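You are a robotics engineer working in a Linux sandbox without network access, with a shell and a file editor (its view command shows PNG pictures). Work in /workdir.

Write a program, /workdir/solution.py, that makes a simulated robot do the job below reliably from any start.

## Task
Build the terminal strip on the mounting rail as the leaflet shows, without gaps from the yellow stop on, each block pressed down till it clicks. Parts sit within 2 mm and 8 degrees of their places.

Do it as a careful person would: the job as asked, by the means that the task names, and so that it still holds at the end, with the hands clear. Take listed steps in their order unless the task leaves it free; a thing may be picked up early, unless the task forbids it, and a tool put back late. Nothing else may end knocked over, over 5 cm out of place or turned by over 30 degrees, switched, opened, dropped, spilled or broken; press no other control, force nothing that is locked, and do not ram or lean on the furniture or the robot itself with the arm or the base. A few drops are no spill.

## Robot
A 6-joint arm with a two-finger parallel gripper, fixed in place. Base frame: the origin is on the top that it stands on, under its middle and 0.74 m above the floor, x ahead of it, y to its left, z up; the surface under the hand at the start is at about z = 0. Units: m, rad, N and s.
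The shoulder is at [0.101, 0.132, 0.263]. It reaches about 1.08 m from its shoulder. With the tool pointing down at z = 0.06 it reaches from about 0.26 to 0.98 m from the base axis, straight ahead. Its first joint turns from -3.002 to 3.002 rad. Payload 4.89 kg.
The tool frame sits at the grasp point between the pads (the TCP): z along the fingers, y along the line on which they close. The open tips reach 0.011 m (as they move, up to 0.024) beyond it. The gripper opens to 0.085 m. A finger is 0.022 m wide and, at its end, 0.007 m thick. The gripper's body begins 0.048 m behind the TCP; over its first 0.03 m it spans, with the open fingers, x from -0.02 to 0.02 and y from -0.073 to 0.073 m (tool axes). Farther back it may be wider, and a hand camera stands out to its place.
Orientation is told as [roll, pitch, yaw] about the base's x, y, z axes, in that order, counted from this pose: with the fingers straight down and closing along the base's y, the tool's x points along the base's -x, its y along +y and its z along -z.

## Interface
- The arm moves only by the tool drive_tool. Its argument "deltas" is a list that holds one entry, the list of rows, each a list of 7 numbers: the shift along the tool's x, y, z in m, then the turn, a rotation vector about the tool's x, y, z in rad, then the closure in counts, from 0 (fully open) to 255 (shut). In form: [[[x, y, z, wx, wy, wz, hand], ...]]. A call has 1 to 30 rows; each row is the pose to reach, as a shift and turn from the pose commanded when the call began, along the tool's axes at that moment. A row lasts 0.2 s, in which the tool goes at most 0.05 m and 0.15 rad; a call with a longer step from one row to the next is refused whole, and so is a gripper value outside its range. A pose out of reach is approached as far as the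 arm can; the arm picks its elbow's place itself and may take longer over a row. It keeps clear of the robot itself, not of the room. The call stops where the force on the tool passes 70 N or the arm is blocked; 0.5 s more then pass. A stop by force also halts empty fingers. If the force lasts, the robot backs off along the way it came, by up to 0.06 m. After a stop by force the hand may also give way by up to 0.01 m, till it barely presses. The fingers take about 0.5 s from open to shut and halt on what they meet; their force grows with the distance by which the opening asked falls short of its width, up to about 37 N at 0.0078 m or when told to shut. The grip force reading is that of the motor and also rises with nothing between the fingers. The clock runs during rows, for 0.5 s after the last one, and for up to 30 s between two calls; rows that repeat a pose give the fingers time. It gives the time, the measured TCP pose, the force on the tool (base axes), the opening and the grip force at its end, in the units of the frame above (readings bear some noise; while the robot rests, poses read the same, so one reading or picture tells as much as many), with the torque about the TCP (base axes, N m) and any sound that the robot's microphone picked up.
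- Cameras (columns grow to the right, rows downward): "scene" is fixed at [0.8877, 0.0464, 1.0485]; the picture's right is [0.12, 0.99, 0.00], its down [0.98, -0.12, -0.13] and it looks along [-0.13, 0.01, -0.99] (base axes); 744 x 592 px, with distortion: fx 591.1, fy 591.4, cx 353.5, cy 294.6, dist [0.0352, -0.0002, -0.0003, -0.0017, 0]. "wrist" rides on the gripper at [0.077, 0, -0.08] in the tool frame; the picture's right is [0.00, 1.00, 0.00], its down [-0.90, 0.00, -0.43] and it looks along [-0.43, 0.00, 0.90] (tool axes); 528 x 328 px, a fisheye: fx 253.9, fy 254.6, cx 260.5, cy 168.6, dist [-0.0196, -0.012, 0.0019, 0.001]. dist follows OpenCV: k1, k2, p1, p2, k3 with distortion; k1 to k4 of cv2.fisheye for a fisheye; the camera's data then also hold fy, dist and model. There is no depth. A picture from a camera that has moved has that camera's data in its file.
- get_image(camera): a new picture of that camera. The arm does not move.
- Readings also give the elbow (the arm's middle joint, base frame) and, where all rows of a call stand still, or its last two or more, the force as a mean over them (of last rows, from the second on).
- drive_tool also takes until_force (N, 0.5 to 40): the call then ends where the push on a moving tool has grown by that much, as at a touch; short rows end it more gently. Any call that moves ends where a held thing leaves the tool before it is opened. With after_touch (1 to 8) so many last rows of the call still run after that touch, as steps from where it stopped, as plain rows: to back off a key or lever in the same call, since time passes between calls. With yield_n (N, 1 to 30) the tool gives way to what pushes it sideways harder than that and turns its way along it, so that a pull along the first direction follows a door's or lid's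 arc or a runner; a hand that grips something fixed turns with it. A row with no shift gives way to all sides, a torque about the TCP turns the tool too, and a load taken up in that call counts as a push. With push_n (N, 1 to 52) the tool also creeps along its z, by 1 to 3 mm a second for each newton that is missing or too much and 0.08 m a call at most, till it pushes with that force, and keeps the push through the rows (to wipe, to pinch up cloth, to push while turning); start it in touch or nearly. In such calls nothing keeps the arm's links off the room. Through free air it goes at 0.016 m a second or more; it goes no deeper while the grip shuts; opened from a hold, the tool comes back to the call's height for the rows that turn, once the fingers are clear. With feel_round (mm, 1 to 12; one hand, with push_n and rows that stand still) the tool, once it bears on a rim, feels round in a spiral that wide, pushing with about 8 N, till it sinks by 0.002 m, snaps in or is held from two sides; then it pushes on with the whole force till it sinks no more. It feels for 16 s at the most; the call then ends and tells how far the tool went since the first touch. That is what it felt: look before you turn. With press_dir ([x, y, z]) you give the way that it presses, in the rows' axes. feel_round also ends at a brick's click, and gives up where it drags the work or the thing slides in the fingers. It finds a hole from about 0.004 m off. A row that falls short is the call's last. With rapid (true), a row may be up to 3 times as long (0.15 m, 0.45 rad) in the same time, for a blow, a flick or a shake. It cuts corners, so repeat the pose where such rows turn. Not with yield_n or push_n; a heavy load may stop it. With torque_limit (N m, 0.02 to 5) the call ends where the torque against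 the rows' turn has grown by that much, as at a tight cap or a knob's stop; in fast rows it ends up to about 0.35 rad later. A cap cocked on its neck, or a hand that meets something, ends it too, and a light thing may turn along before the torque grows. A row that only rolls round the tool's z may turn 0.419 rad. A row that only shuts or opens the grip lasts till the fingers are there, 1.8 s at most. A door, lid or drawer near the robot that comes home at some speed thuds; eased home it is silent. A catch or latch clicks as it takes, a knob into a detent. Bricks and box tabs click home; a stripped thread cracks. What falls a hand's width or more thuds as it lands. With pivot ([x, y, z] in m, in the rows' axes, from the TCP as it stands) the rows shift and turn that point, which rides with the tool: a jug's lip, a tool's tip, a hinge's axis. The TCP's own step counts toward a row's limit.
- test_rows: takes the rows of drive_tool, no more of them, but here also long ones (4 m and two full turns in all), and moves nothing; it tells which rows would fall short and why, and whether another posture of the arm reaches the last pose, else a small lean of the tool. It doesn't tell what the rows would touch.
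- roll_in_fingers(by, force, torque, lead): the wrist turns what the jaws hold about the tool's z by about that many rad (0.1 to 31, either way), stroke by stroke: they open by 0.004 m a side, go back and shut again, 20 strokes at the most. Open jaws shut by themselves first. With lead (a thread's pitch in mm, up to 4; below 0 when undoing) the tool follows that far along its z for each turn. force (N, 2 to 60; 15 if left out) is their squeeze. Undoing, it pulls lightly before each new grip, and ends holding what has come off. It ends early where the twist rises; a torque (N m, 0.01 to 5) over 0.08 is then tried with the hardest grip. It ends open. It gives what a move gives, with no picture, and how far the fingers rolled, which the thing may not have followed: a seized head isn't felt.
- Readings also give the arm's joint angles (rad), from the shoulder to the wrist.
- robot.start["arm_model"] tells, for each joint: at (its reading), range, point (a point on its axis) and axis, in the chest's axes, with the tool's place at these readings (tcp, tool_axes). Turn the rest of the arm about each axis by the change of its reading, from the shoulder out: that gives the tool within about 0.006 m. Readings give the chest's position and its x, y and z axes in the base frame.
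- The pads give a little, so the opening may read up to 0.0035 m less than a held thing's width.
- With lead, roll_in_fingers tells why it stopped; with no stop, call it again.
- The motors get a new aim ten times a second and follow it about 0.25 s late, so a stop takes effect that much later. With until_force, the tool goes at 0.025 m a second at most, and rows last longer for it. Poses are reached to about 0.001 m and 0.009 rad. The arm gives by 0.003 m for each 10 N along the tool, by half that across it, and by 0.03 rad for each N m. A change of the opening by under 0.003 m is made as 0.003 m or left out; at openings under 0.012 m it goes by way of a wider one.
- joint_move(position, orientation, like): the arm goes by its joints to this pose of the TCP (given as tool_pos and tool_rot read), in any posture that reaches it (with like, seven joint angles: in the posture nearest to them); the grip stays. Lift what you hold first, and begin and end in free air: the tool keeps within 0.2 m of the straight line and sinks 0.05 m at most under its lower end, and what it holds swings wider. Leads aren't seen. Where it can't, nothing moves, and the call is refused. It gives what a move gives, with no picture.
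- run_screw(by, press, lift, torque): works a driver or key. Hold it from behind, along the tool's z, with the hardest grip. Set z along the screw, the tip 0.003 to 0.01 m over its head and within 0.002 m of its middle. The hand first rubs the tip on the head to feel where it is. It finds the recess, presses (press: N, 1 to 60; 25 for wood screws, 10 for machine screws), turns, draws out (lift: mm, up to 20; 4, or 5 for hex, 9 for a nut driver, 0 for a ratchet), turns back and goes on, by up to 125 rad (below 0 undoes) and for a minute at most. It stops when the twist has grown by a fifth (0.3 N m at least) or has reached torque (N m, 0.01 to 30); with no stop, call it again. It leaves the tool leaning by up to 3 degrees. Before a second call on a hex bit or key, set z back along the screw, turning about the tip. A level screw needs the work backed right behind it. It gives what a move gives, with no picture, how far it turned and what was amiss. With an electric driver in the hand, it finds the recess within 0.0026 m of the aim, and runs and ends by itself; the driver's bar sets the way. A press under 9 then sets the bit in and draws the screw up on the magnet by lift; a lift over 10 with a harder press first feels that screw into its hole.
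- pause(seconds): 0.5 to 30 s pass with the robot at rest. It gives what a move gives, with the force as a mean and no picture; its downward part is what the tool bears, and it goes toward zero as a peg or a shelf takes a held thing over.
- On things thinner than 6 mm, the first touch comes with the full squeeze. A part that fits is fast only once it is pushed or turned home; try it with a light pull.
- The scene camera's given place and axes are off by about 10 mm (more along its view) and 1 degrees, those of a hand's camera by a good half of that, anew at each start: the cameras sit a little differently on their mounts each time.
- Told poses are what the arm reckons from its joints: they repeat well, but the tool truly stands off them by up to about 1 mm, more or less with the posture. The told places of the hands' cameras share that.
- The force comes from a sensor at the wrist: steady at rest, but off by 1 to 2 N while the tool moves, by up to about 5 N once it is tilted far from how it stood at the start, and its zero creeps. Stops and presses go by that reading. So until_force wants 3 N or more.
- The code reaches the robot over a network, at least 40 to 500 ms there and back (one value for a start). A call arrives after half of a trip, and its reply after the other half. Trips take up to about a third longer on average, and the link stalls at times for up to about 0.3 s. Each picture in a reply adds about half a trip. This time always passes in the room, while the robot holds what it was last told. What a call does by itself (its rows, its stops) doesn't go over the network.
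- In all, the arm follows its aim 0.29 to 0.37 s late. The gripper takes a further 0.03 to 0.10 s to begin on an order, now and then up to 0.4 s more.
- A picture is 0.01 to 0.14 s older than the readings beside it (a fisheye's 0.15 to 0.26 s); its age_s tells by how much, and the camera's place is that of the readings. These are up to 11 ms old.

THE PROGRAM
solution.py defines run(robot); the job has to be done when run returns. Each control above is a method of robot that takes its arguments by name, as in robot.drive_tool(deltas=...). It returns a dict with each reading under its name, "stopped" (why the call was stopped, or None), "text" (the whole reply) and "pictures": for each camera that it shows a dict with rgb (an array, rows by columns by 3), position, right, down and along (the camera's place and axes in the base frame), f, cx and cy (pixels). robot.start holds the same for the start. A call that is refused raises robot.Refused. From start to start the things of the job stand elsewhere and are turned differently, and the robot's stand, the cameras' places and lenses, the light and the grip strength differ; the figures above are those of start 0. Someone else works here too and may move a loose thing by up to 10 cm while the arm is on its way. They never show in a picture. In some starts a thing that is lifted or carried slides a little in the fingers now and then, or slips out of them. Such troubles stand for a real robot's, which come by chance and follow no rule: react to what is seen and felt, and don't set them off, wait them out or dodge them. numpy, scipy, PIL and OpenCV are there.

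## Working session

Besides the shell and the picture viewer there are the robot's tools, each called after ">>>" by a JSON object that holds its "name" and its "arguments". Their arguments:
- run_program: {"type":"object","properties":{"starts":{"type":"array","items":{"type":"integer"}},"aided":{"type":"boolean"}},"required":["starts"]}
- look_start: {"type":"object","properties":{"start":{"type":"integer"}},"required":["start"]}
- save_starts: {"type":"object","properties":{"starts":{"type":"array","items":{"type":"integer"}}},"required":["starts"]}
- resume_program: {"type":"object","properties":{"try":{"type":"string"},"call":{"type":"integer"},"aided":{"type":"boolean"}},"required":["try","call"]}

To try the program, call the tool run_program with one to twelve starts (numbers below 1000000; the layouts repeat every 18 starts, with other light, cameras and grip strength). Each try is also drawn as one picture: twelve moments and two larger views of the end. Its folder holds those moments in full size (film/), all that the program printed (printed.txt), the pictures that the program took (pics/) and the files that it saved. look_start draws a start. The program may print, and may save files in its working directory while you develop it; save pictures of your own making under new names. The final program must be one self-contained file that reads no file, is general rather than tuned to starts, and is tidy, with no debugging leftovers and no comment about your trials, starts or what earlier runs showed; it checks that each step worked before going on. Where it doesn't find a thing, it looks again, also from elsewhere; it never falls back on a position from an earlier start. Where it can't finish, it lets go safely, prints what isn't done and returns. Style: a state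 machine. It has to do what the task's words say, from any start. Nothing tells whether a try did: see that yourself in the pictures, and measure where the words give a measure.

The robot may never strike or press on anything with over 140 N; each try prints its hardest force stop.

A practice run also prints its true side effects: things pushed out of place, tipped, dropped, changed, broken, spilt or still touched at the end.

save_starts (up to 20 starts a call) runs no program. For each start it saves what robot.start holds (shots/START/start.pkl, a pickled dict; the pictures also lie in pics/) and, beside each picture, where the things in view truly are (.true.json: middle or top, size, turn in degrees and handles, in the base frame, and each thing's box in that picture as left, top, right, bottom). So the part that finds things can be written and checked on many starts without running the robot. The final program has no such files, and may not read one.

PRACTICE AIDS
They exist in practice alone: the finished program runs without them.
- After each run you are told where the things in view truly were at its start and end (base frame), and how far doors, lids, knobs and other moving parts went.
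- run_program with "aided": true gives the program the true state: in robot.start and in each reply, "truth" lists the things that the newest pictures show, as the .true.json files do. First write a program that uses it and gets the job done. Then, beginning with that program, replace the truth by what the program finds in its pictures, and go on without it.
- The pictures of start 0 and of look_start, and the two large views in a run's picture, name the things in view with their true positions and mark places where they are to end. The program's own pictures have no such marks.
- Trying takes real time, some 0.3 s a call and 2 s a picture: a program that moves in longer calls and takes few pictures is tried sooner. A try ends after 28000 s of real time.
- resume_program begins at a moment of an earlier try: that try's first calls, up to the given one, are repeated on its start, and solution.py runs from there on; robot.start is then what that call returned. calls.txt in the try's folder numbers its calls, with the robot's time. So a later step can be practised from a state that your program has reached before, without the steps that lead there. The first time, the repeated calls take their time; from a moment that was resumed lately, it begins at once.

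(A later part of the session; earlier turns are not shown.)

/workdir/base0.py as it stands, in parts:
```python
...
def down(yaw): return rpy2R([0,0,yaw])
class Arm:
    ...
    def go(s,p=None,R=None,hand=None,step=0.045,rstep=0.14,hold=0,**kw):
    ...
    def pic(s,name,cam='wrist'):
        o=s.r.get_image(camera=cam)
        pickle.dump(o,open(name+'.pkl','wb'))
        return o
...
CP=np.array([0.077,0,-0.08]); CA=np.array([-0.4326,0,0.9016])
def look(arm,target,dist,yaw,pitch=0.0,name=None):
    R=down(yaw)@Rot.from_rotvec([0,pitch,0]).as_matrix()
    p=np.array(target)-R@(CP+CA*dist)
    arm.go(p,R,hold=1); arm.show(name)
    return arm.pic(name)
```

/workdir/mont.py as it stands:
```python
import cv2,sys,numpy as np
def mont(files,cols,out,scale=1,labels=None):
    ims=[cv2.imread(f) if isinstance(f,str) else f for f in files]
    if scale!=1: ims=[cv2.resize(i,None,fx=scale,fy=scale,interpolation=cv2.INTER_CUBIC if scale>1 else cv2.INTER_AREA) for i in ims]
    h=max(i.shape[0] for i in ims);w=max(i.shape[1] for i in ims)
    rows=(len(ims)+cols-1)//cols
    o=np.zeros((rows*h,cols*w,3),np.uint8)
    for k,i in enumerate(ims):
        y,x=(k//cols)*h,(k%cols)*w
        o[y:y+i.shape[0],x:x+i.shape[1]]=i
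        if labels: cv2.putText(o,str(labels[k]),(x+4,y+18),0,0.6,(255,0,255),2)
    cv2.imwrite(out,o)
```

View /workdir/v/a.png

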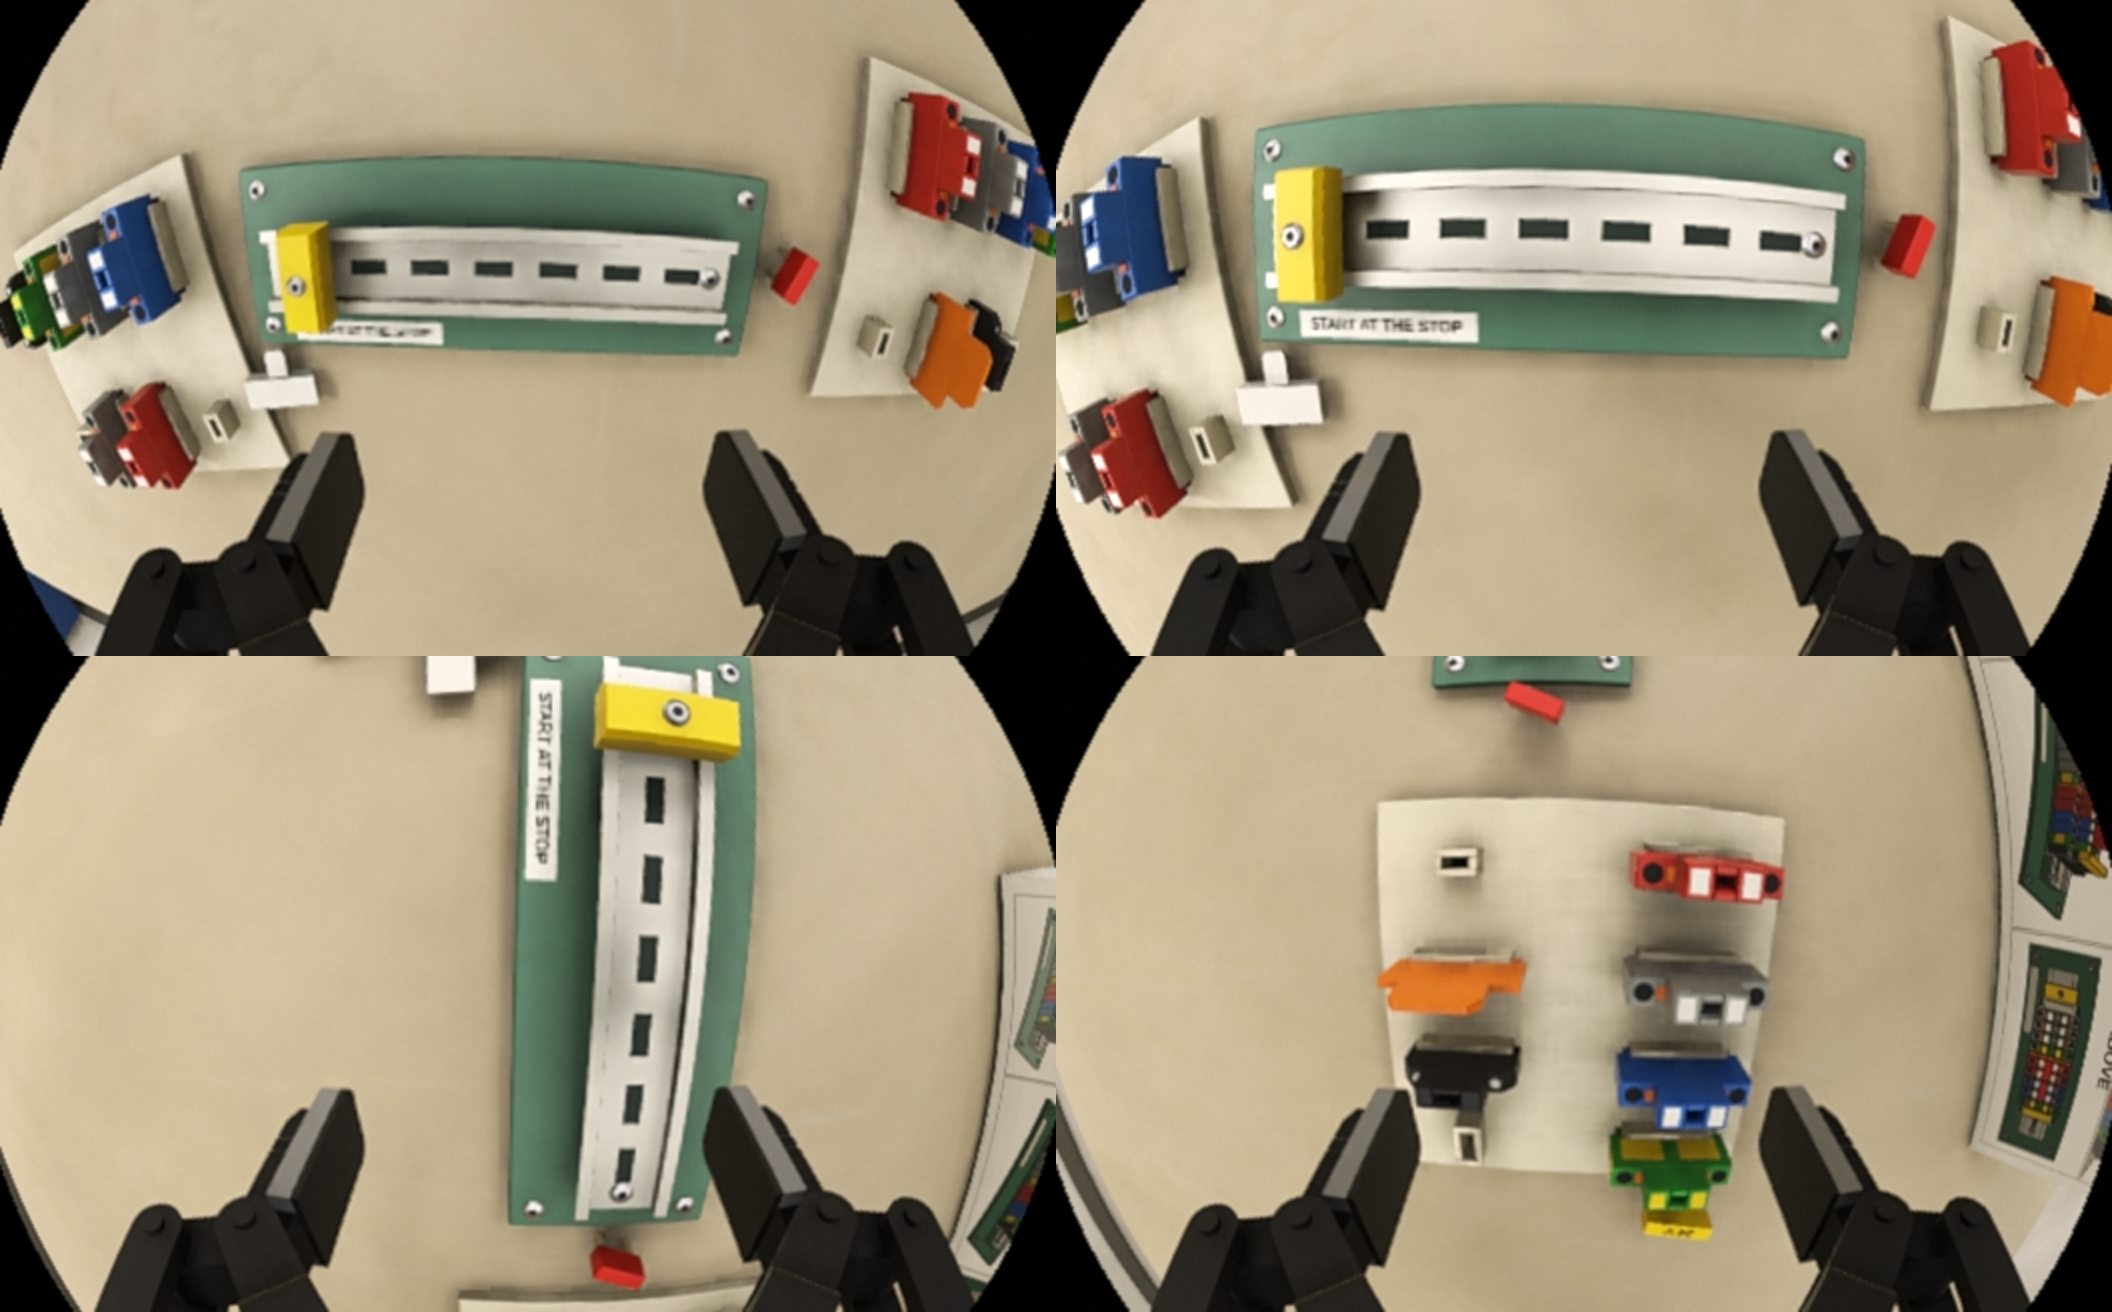

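View /workdir/v/b.png

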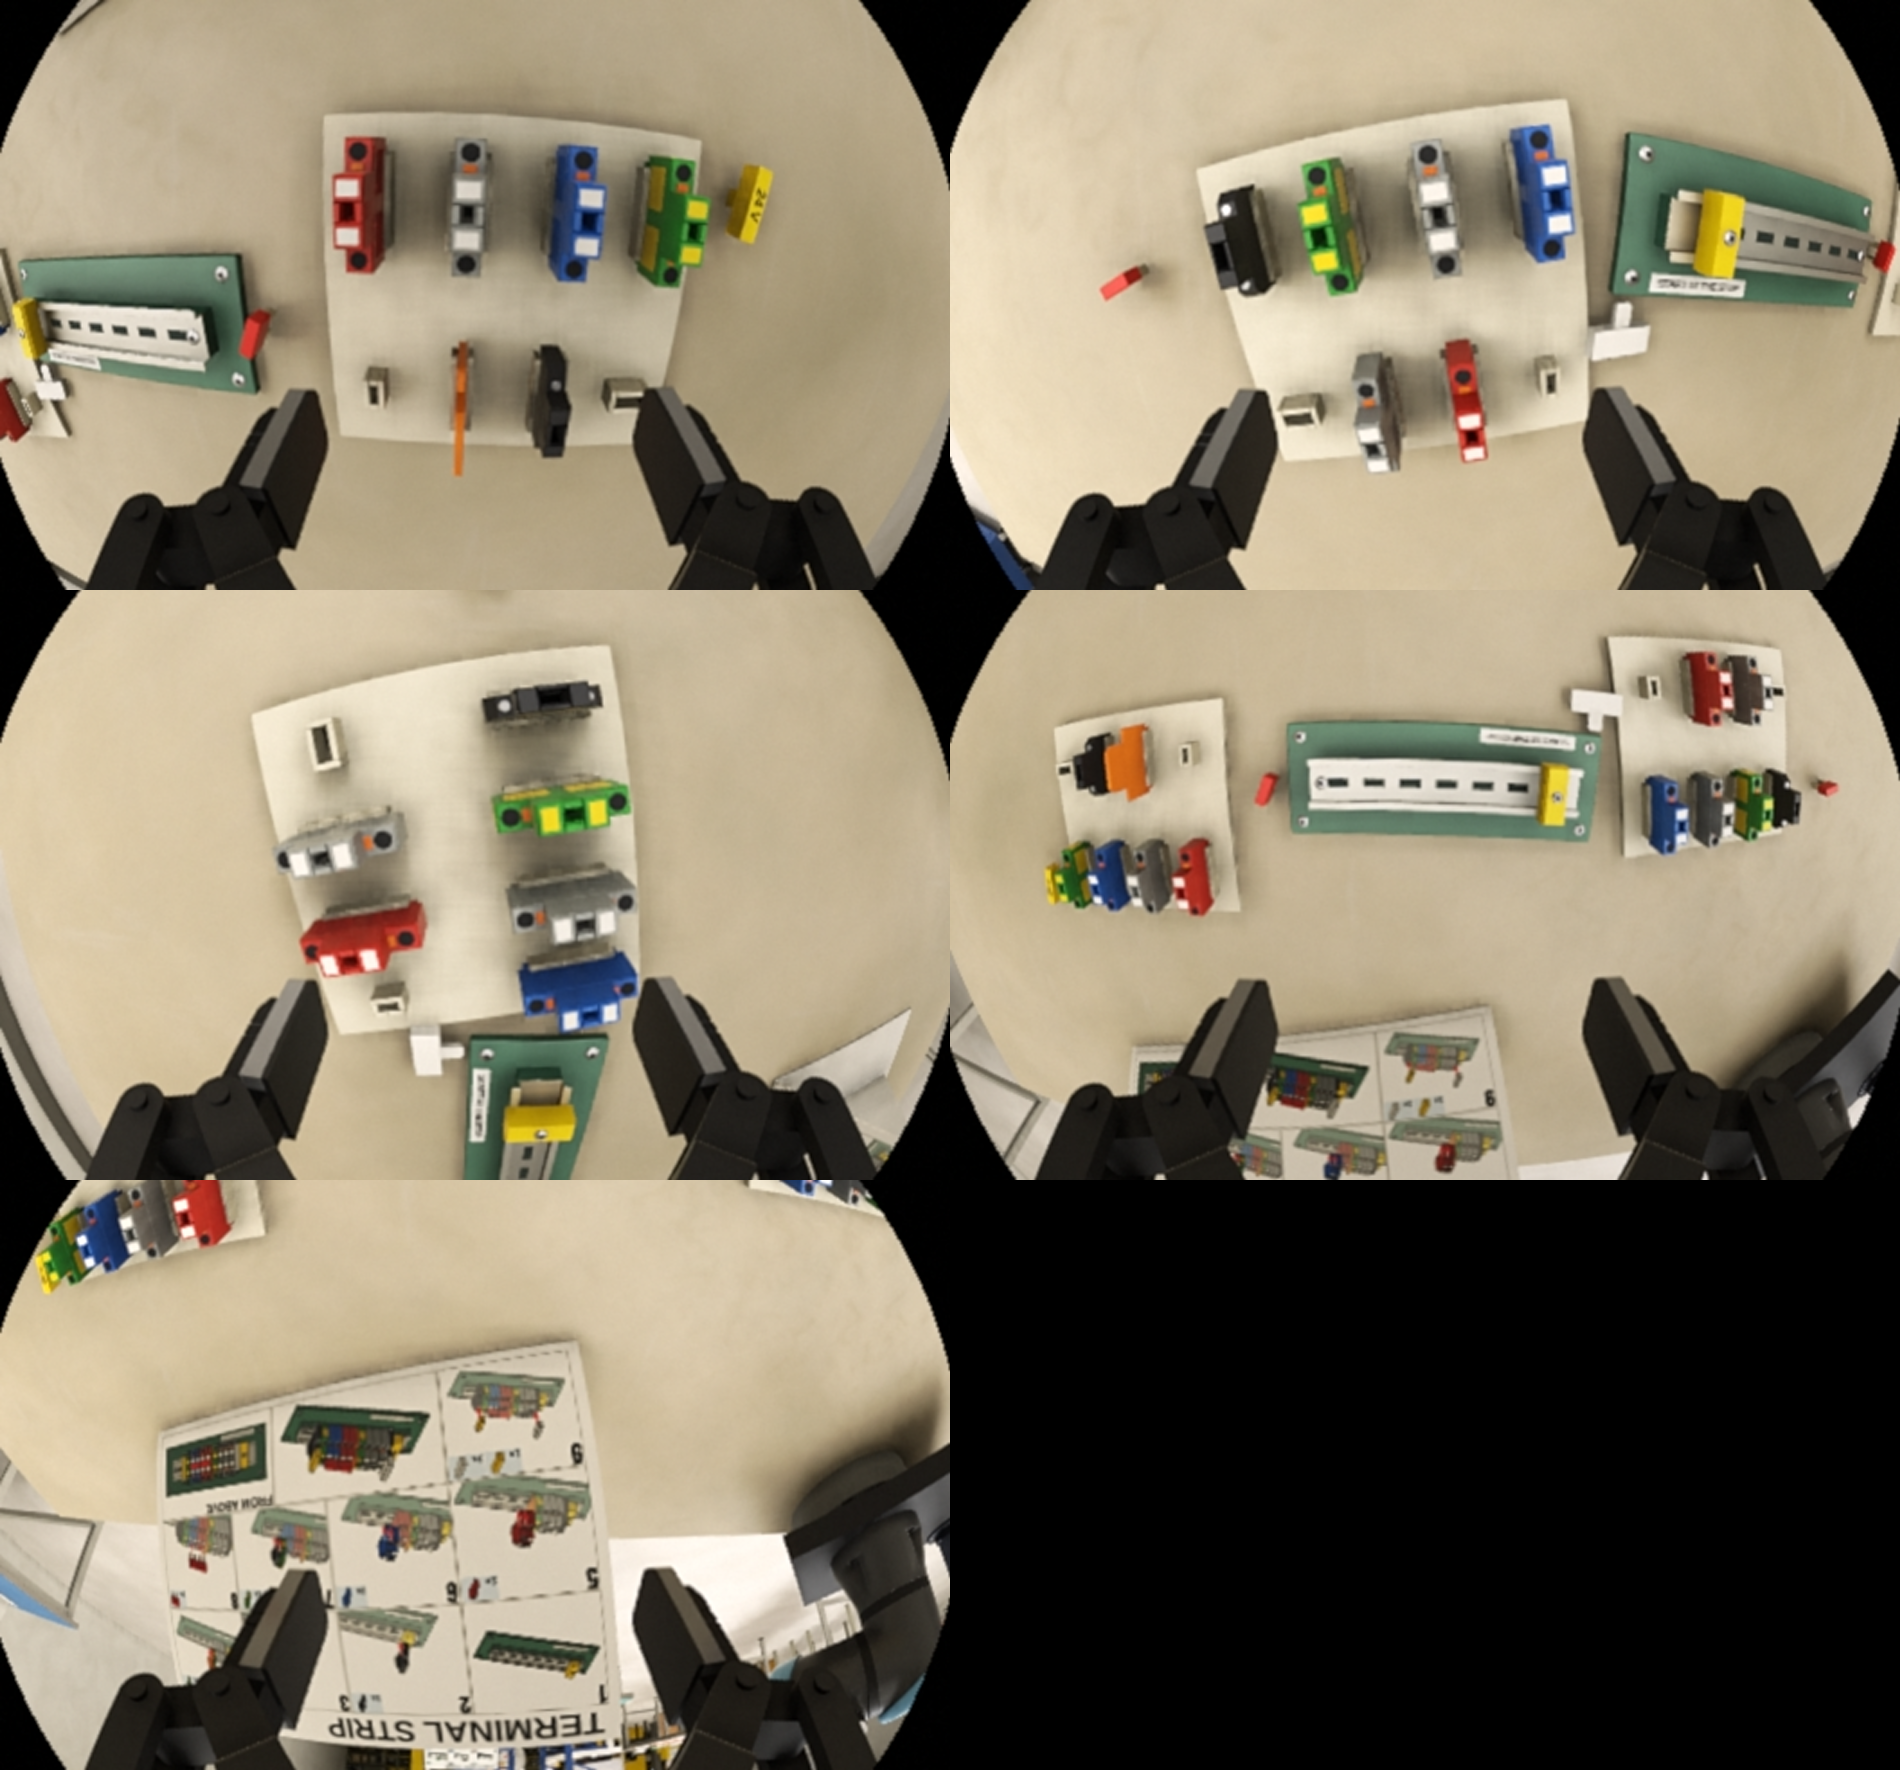

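```bash
cd /workdir; cat > cam0.py <<'E'
import numpy as np, cv2, pickle
class Cam:
    def __init__(s,d):
        s.d=d; s.c=np.array(d['position'],float); s.R=np.array([d['right'],d['down'],d['along']],float).T
        u,_,vt=np.linalg.svd(s.R); s.R=u@vt
        s.K=np.array([[d['f'],0,d['cx']],[0,d['fy'],d['cy']],[0,0,1.]]); s.D=np.array(d['dist'],float); s.fish=d['model']=='fisheye'; s.rgb=d.get('rgb')
    def proj(s,P):
        q=(np.asarray(P,float)-s.c)@s.R; x,y,z=q[...,0],q[...,1],q[...,2]
        if s.fish:
            r=np.hypot(x,y)+1e-12; t=np.arctan2(r,z); t2=t*t; k=s.D
            f=t*(1+t2*(k[0]+t2*(k[1]+t2*(k[2]+t2*k[3]))))/r; a,b=x*f,y*f
        else:
            x,y=x/z,y/z; r2=x*x+y*y; k1,k2,p1,p2,k3=s.D; g=1+r2*(k1+r2*(k2+r2*k3))
            a=x*g+2*p1*x*y+p2*(r2+2*x*x); b=y*g+p1*(r2+2*y*y)+2*p2*x*y
        return np.stack([s.K[0,0]*a+s.K[0,2],s.K[1,1]*b+s.K[1,2]],-1)
    def ray(s,uv):
        uv=np.asarray(uv,float).reshape(-1,1,2)
        n=(cv2.fisheye.undistortPoints(uv,s.K,s.D) if s.fish else cv2.undistortPoints(uv,s.K,s.D)).reshape(-1,2)
        v=np.c_[n,np.ones(len(n))]@s.R.T
        return v/np.linalg.norm(v,axis=1,keepdims=True)
    def plane(s,uv,z):
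        v=s.ray(uv); return s.c+v*((z-s.c[2])/v[:,2])[:,None]
def load(f,cam=None):
    d=pickle.load(open(f,'rb'))['pictures']
    return Cam(d[cam] if cam else list(d.values())[0])
def tri(obs):
    A=np.zeros((3,3));b=np.zeros(3)
    for c,uv in obs:
        v=c.ray(uv)[0];M=np.eye(3)-np.outer(v,v);A+=M;b+=M@c.c
    return np.linalg.solve(A,b)
def ortho(c,o,ex,ey,w,h,res):
    X,Y=np.meshgrid(np.arange(-w/2,w/2,res),np.arange(h/2,-h/2,-res))
    P=np.array(o)+X[...,None]*np.array(ex)+Y[...,None]*np.array(ey)
    uv=c.proj(P).astype(np.float32)
    return cv2.remap(c.rgb,uv[...,0],uv[...,1],cv2.INTER_CUBIC)[...,::-1].copy()
E
python3 -c "
from cam0 import *
s=load('runs/003_start0/sc.pkl'); w=load('runs/003_start0/leaf1.pkl')
print(s.plane([[419,139],[637,233]],0.003))
print(w.plane([[578/1.8,(1342-1180)/1.8],[160/1.8,(1432-1180)/1.8]],0.003))
s=load('shots/1/start.pkl','scene')
b=s.plane([[151,310],[314,185]],0.003);print(b,np.linalg.norm(b[0]-b[1]))
ex=(b[1]-b[0])/np.linalg.norm(b[1]-b[0])
for k,uv in enumerate([[37,151],[246,32]]):
    v=s.ray(uv)[0]; t=((b[k]-s.c)@ex)/(v@ex); P=s.c+t*v; print(P,P-b[k],np.linalg.norm(P-b[k]))
"
```

```text
[[0.48177647 0.21582857 0.003     ]
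 [0.70333316 0.58100017 0.003     ]]
[[0.49324934 0.20488203 0.003     ]
 [0.70903948 0.56643305 0.003     ]]
[[0.83251195 0.31297592 0.003     ]
 [0.46631108 0.11084694 0.003     ]] 0.41828124479949164
[0.90753621 0.17705307 0.26111855] [ 0.07502426 -0.13592286  0.25811855] 0.3012123024733644
[ 0.5355221  -0.01454396  0.27795556] [ 0.06921102 -0.1253909   0.27495556] 0.31002194064812955
```

```bash
cd /workdir; cat > t1.py <<'E'
def run(robot):
    a=Arm(robot)
    o=np.array([0.493,0.205,0.003]); ex=np.array([0.513,0.858,0]); fr=np.array([0.858,-0.513,0]); up=-fr*0.5+[0,0,0.866]
    yaw=np.arctan2(-fr[1],-fr[0])
    a.go([0.68,0.15,0.3],down(yaw))
    k=0
    for v,us in [(0.05,[0.06,0.2,0.34]),(0.135,[0.36,0.26,0.16,0.06]),(0.22,[0.06,0.16,0.26,0.36])]:
        for u in us:
            look(a,o+ex*u+up*v,0.145,yaw,-0.6,f'leaf{k}'); k+=1
E
cat base0.py t1.py > solution.py
```

```text
(no output)
```

>>> {"name": "run_program", "arguments": {"starts": [0]}}

```text
start 0: the program ran to its end; ended at 24 s after 23 calls; force stops 0; side effects: none; picture: runs/004_start0/film.png
truly, at the start (base frame, m): jumper bridge middle [0.441, -0.195, 0.014], turned 70.0 degrees; white group marker middle [0.646, -0.019, 0.009], turned 57.0 degrees; jumper bridge middle [0.767, 0.192, 0.014], turned -69.0 degrees; yellow group marker middle [0.885, 0.421, 0.015], turned -147.0 degrees; end stop middle [0.482, -0.122, 0.03], turned 57.0 degrees; grey terminal middle [0.531, -0.049, 0.033], turned 57.0 degrees; grey terminal middle [0.587, -0.138, 0.033], turned 57.0 degrees; grey terminal middle [0.796, 0.316, 0.033], turned 45.0 degrees; earth terminal middle [0.507, -0.085, 0.033], turned 57.0 degrees; partition plate middle [0.863, 0.247, 0.037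], turned 45.0 degrees; red terminal middle [0.611, -0.102, 0.033], turned 57.0 degrees; red terminal middle [0.765, 0.285, 0.033], turned 45.0 degrees; blue terminal middle [0.555, -0.012, 0.033], turned 57.0 degrees; blue terminal middle [0.827, 0.347, 0.033], turned 45.0 degrees; earth terminal middle [0.859, 0.377, 0.033], turned 45.0 degrees; end stop middle [0.895, 0.278, 0.03], turned 45.0 degrees
truly, at the end (base frame, m): jumper bridge middle [0.441, -0.195, 0.014], turned 70.0 degrees; white group marker middle [0.646, -0.019, 0.009], turned 57.0 degrees; jumper bridge middle [0.767, 0.192, 0.014], turned -69.0 degrees; yellow group marker middle [0.885, 0.421, 0.015], turned -147.0 degrees; end stop middle [0.482, -0.122, 0.03], turned 57.0 degrees; grey terminal middle [0.531, -0.049, 0.033], turned 57.0 degrees; grey terminal middle [0.587, -0.138, 0.033], turned 57.0 degrees; grey terminal middle [0.796, 0.316, 0.033], turned 45.0 degrees; earth terminal middle [0.507, -0.085, 0.033], turned 57.0 degrees; partition plate middle [0.863, 0.247, 0.037], turned 45.0 degrees; red terminal middle [0.611, -0.102, 0.033], turned 57.0 degrees; red terminal middle [0.765, 0.285, 0.033], turned 45.0 degrees; blue terminal middle [0.555, -0.012, 0.033], turned 57.0 degrees; blue terminal middle [0.827, 0.347, 0.033], turned 45.0 degrees; earth terminal middle [0.859, 0.377, 0.033], turned 45.0 degrees; end stop middle [0.895, 0.278, 0.03], turned 45.0 degrees
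leaf0 t 6.9 pos [0.5166, 0.2609, 0.096] err mm [-0.2  0.2 -0.2] rerr [ 0.0009 -0.0017 -0.0028] F [0.4, -0.5, -1.7] T [0.1, 0.15, 0.07] w 0.0853 g 0.0 
leaf1 t 8.8 pos [0.5884, 0.381, 0.0962] err mm [-0.2  0.2 -0. ] rerr [-0.0005 -0.0009 -0.0017] F [0.2, -0.9, -1.3] T [0.13, 0.09, 0.03] w 0.0853 g 0.1 
leaf2 t 10.7 pos [0.6602, 0.5012, 0.0959] err mm [-0.2  0.3 -0.3] rerr [-0.0005 -0.0009 -0.0017] F [0.0, -0.3, -0.8] T [0.05, 0.05, 0.06] w 0.0853 g 0.1 
leaf3 t 12.2 pos [0.6338, 0.5399, 0.1703] err mm [-0.4  0.   0.5] rerr [ 0.0009 -0.0017 -0.0028] F [0.5, -0.6, -1.5] T [0.11, 0.14, 0.06] w 0.0853 g 0.0 
leaf4 t 13.9 pos [0.5827, 0.4539, 0.17] err mm [-0.2 -0.2  0.2] rerr [ 0.0009 -0.0017 -0.0028] F [0.3, -0.5, -2.2] T [0.13, 0.18, 0.06] w 0.0853 g 0.1 
leaf5 t 15.6 pos [0.5314, 0.3681, 0.1698] err mm [-0.2 -0.2 -0. ] rerr [ 0.0009 -0.0017 -0.0028] F [1.1, -0.3, -1.9] T [0.1, 0.27, 0.11] w 0.0853 g 0.1 
leaf6 t 17.2 pos [0.4801, 0.2823, 0.1702] err mm [-0.2 -0.2  0.4] rerr [ 0.0009 -0.0017 -0.0028] F [0.0, 0.7, -1.5] T [-0.04, 0.11, 0.14] w 0.0853 g 0.1 
leaf7 t 18.7 pos [0.4437, 0.3047, 0.2439] err mm [-0.2  0.4  0.4] rerr [-0.0001 -0.0034 -0.0028] F [-0.1, -0.6, -1.8] T [0.14, 0.1, 0.03] w 0.0853 g 0.0 
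leaf8 t 20.4 pos [0.495, 0.3906, 0.2434] err mm [-0.2  0.5 -0.1] rerr [-0.0005 -0.0009 -0.0017] F [-0.1, -0.7, -1.5] T [0.11, 0.07, 0.03] w 0.0853 g 0.2 
leaf9 t 22.1 pos [0.5463, 0.4759, 0.243] err mm [-0.2  0.  -0.5] rerr [-0.0005 -0.0009 -0.0017] F [0.1, -0.7, -2.2] T [0.15, 0.14, 0.05] w 0.0853 g 0.0 
leaf10 t 23.8 pos [0.5971, 0.5621, 0.2433] err mm [-0.7  0.4 -0.2] rerr [-0.0005 -0.0009 -0.0017] F [0.5, -0.7, -1.7] T [0.13, 0.16, 0.06] w 0.0853 g 0.1
```

```bash
cd /workdir; python3 -c "
from cam0 import *
from mont import *
o=np.array([0.493,0.205,0.003]); ex=np.array([0.513,0.858,0]); fr=np.array([0.858,-0.513,0]); up=-fr*0.5+[0,0,0.866]
k=0;ims=[]
for v,us in [(0.05,[0.06,0.2,0.34]),(0.135,[0.36,0.26,0.16,0.06]),(0.22,[0.06,0.16,0.26,0.36])]:
    for u in us:
        c=load(f'runs/004_start0/leaf{k}.pkl');k+=1
        ims.append(ortho(c,o+ex*u+up*v,ex,up,0.15,0.1,0.00025))
mont([ims[i] for i in [8,9,10,6,5,4,3,0,1]],3,'v/a.png')
cv2.imwrite('v/b.png',cv2.resize(ims[2],None,fx=2,fy=2,interpolation=cv2.INTER_CUBIC))
"
```

```text
(no output)
```

View /workdir/v/a.png

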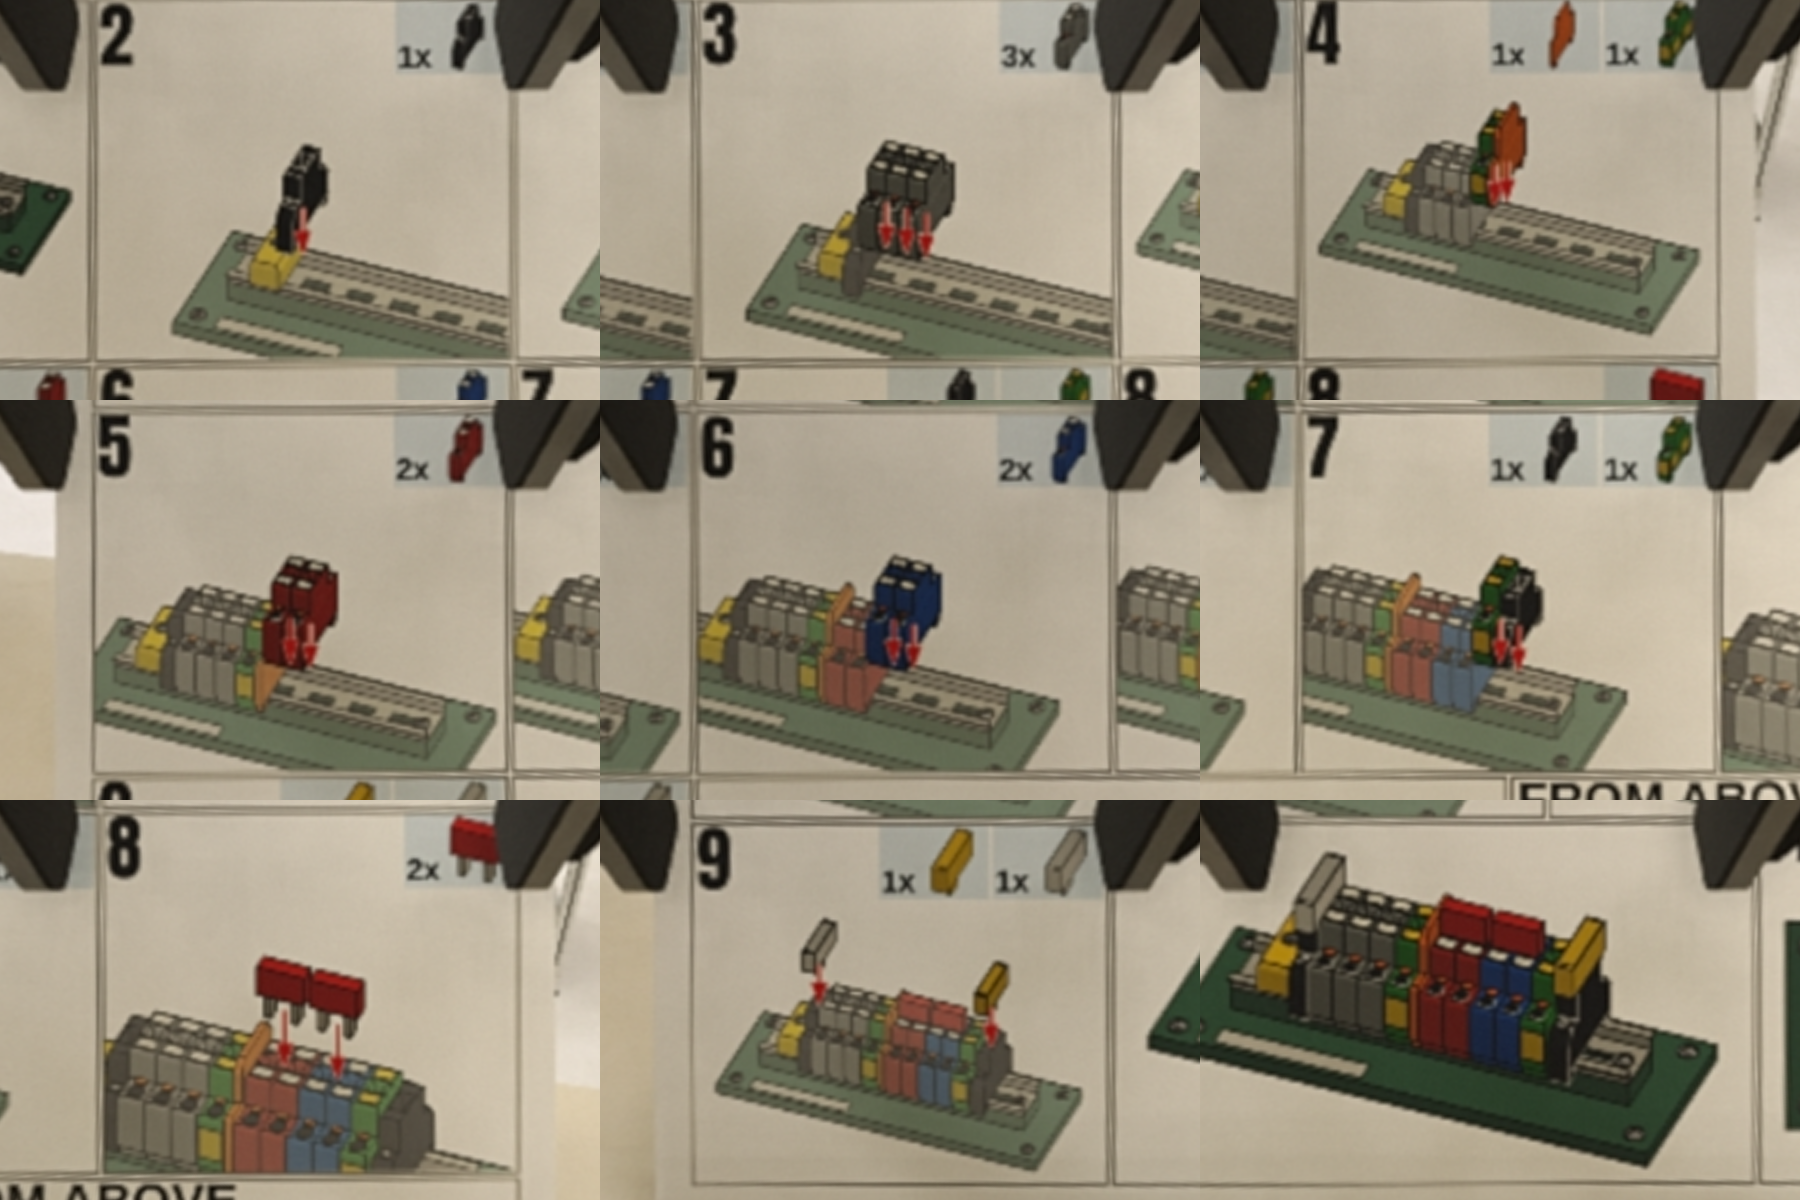

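View /workdir/v/b.png

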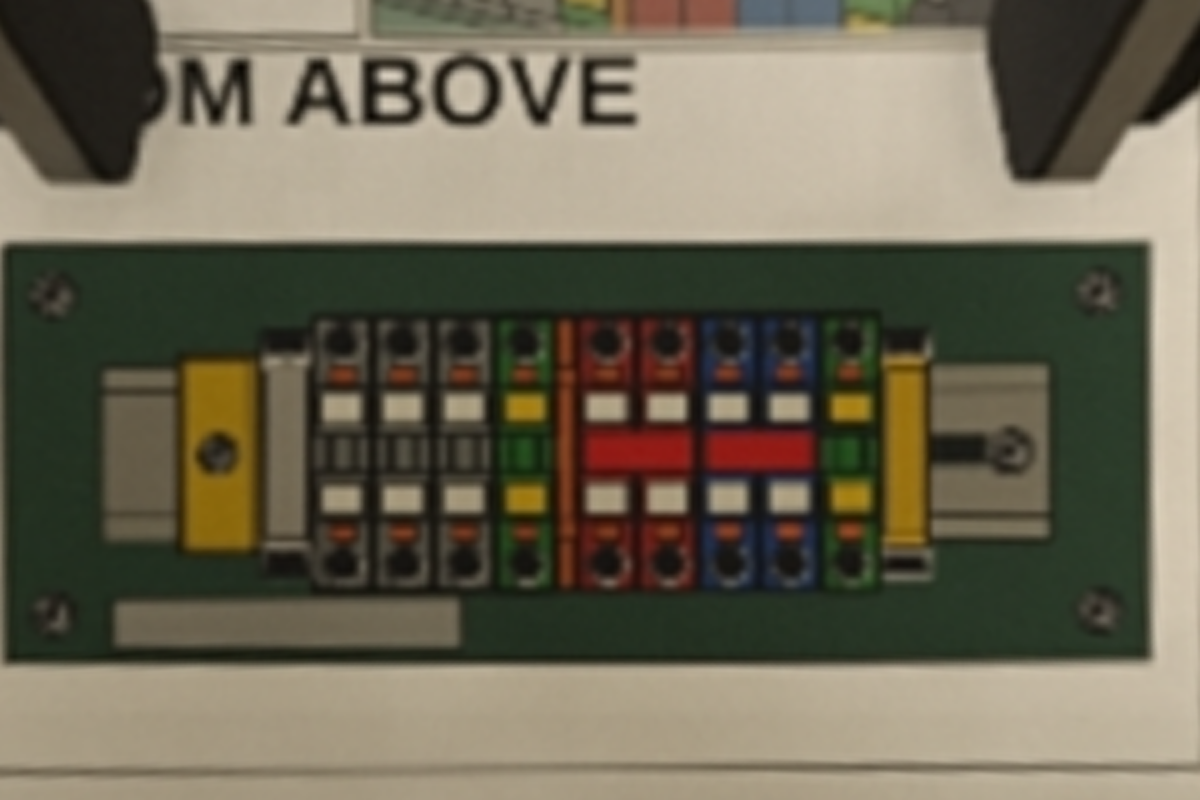

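```bash
cd /workdir; cat > t1.py <<'E'
def look2(arm,target,dist,yaw,pitch=0.0,name=None,roll=0):
    R=down(yaw)@Rot.from_rotvec([0,pitch,0]).as_matrix()@Rot.from_rotvec([roll,0,0]).as_matrix()
    p=np.array(target)-R@(CP+CA*dist)
    arm.go(p,R,hold=3)
    o=arm.pic(name); 
    return o
def run(robot):
    a=Arm(robot)
    rail=np.array([0.715,0.085,0.015]); ang=np.radians(47)
    k=0
    for yaw,pitch,d,s in [(-90,0.45,0.17,0),(-90,0,0.17,-0.04),(-90,-0.5,0.17,0.03),(0,0.45,0.18,0),(0,-0.3,0.17,0),(90,0.45,0.17,0),(90,0,0.17,0.04),(90,-0.5,0.17,-0.03),(-180,0.45,0.18,0),(-180,0,0.17,-0.03),(-180,-0.6,0.16,0.07)]:
        if yaw==-180 and pitch==0.45:
            a.go(a.p+[0,0,0.1]); a.go(None,down(ang)); a.go(None,down(ang-np.pi/2))
        look2(a,rail+s*np.array([np.cos(ang),np.sin(ang),0]),d,ang+np.radians(yaw),pitch,f'b{k}'); k+=1
    a.go(a.p+[0,0,0.12],down(ang-np.pi/2))
    # side views of tray parts
    k=0
    a.go([0.55,-0.08,0.2],down(np.radians(-33)))
    for tgt,yaw,pitch,d in [([0.555,-0.06,0.04],-33,0.45,0.19),([0.53,-0.07,0.05],-33,0.45,0.14),([0.6,-0.12,0.05],-33,0.45,0.14),([0.555,-0.012,0.04],-123,-0.6,0.14),([0.646,-0.019,0.01],-123,0.45,0.13),([0.441,-0.195,0.014],-20,-0.6,0.14),([0.441,-0.195,0.014],70,-0.6,0.14),([0.482,-0.122,0.03],57,-0.7,0.15),([0.587,-0.138,0.033],57,-0.7,0.15),([0.555,-0.06,0.04],57,0.3,0.18),([0.555,-0.06,0.04],147,0.3,0.18)]:
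        a.go(a.p+[0,0,0.05])
        look2(a,tgt,d,np.radians(yaw),pitch,f'a{k}'); k+=1
    a.go(a.p+[0,0,0.1],down(np.radians(45)))
    a.go([0.8,0.25,0.2],down(np.radians(45)))
    k=0
    for tgt,yaw,pitch,d in [([0.863,0.247,0.04],45,-0.7,0.15),([0.83,0.29,0.04],45,0.3,0.18),([0.885,0.421,0.015],-45,-0.3,0.15),([0.83,0.29,0.04],-45,0.3,0.18),([0.87,0.26,0.04],-45,0.1,0.15),([0.83,0.29,0.04],135,0.0,0.18)]:
        a.go(a.p+[0,0,0.05])
        if yaw==135: a.go(None,down(np.radians(45)))
        look2(a,tgt,d,np.radians(yaw),pitch,f'c{k}'); k+=1
E
cat base0.py t1.py > solution.py
```

```text
(no output)
```

>>> {"name": "run_program", "arguments": {"starts": [0], "aided": true}}

```text
start 0: the program ran to its end; ended at 127 s after 81 calls; force stops 0; side effects: none; picture: runs/005_start0/film.png
truly, at the start (base frame, m): jumper bridge middle [0.441, -0.195, 0.014], turned 70.0 degrees; white group marker middle [0.646, -0.019, 0.009], turned 57.0 degrees; jumper bridge middle [0.767, 0.192, 0.014], turned -69.0 degrees; yellow group marker middle [0.885, 0.421, 0.015], turned -147.0 degrees; end stop middle [0.482, -0.122, 0.03], turned 57.0 degrees; grey terminal middle [0.531, -0.049, 0.033], turned 57.0 degrees; grey terminal middle [0.587, -0.138, 0.033], turned 57.0 degrees; grey terminal middle [0.796, 0.316, 0.033], turned 45.0 degrees; earth terminal middle [0.507, -0.085, 0.033], turned 57.0 degrees; partition plate middle [0.863, 0.247, 0.037], turned 45.0 degrees; red terminal middle [0.611, -0.102, 0.033], turned 57.0 degrees; red terminal middle [0.765, 0.285, 0.033], turned 45.0 degrees; blue terminal middle [0.555, -0.012, 0.033], turned 57.0 degrees; blue terminal middle [0.827, 0.347, 0.033], turned 45.0 degrees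; earth terminal middle [0.859, 0.377, 0.033], turned 45.0 degrees; end stop middle [0.895, 0.278, 0.03], turned 45.0 degrees
truly, at the end (base frame, m): jumper bridge middle [0.441, -0.195, 0.014], turned 70.0 degrees; white group marker middle [0.646, -0.019, 0.009], turned 57.0 degrees; jumper bridge middle [0.767, 0.192, 0.014], turned -69.0 degrees; yellow group marker middle [0.885, 0.421, 0.015], turned -147.0 degrees; end stop middle [0.483, -0.122, 0.03], turned 57.0 degrees; grey terminal middle [0.531, -0.049, 0.033], turned 57.0 degrees; grey terminal middle [0.587, -0.138, 0.033], turned 57.0 degrees; grey terminal middle [0.796, 0.316, 0.033], turned 45.0 degrees; earth terminal middle [0.507, -0.085, 0.033], turned 57.0 degrees; partition plate middle [0.863, 0.247, 0.037], turned 45.0 degrees; red terminal middle [0.611, -0.101, 0.033], turned 57.0 degrees; red terminal middle [0.765, 0.285, 0.033], turned 45.0 degrees; blue terminal middle [0.549, -0.008, 0.033], turned 57.0 degrees; blue terminal middle [0.827, 0.347, 0.033], turned 45.0 degrees; earth terminal middle [0.859, 0.377, 0.033], turned 45.0 degrees; end stop middle [0.895, 0.278, 0.03], turned 45.0 degrees
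```

>>> {"name": "save_starts", "arguments": {"starts": [18,19,20,21,22,23,24,25,26,27,28,29,30,31,32,33,34,35]}}

```text
shots/18: start.pkl, pics/000_scene.true.json, pics/000_wrist.true.json
shots/19: start.pkl, pics/000_scene.true.json, pics/000_wrist.true.json
shots/20: start.pkl, pics/000_scene.true.json, pics/000_wrist.true.json
shots/21: start.pkl, pics/000_scene.true.json, pics/000_wrist.true.json
shots/22: start.pkl, pics/000_scene.true.json, pics/000_wrist.true.json
shots/23: start.pkl, pics/000_scene.true.json, pics/000_wrist.true.json
shots/24: start.pkl, pics/000_scene.true.json, pics/000_wrist.true.json
shots/25: start.pkl, pics/000_scene.true.json, pics/000_wrist.true.json
shots/26: start.pkl, pics/000_scene.true.json, pics/000_wrist.true.json
shots/27: start.pkl, pics/000_scene.true.json, pics/000_wrist.true.json
shots/28: start.pkl, pics/000_scene.true.json, pics/000_wrist.true.json
shots/29: start.pkl, pics/000_scene.true.json, pics/000_wrist.true.json
shots/30: start.pkl, pics/000_scene.true.json, pics/000_wrist.true.json
shots/31: start.pkl, pics/000_scene.true.json, pics/000_wrist.true.json
shots/32: start.pkl, pics/000_scene.true.json, pics/000_wrist.true.json
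shots/33: start.pkl, pics/000_scene.true.json, pics/000_wrist.true.json
shots/34: start.pkl, pics/000_scene.true.json, pics/000_wrist.true.json
shots/35: start.pkl, pics/000_scene.true.json, pics/000_wrist.true.json
```

```bash
cd /workdir; python3 -c "
import json,pickle
for s in range(18):
    a,b=[json.load(open(f'shots/{k}/pics/000_scene.true.json'))['things'] for k in (s,s+18)]
    d=[pickle.load(open(f'shots/{k}/start.pkl','rb')) for k in (s,s+18)]
    print(s,[x['centre'] for x in a]==[x['centre'] for x in b],d[1]['tool_pos']==d[0]['tool_pos'],d[1]['pictures']['scene']['position'],d[1]['pictures']['wrist']['f'],d[1]['pictures']['wrist']['dist'])
" | head -5
python3 -c "
from cam0 import *
from mont import *
def g(n):
    c=load(f'runs/005_start0/{n}.pkl'); return c.rgb[60:270,130:400,::-1].copy()
n=['a1','a2','a3','a4','a5','a6','a7','a8','c0','c2','c4','b10']
mont([g(x) for x in n],4,'v/a.png',1.9,labels=n)
"
```

```text
0 True False [ 0.8787 -0.0029  1.045 ] 253.9 [-0.0196 -0.012   0.0019  0.001 ]
1 False False [0.4883 0.7959 1.0278] 253.9 [-0.0196 -0.012   0.0019  0.001 ]
2 True False [ 0.496  -0.1892  1.0536] 253.9 [-0.0196 -0.012   0.0019  0.001 ]
3 False False [0.4133 0.6673 0.9835] 253.9 [-0.0196 -0.012   0.0019  0.001 ]
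4 False False [0.6463 0.6994 0.9687] 253.9 [-0.0196 -0.012   0.0019  0.001 ]
```

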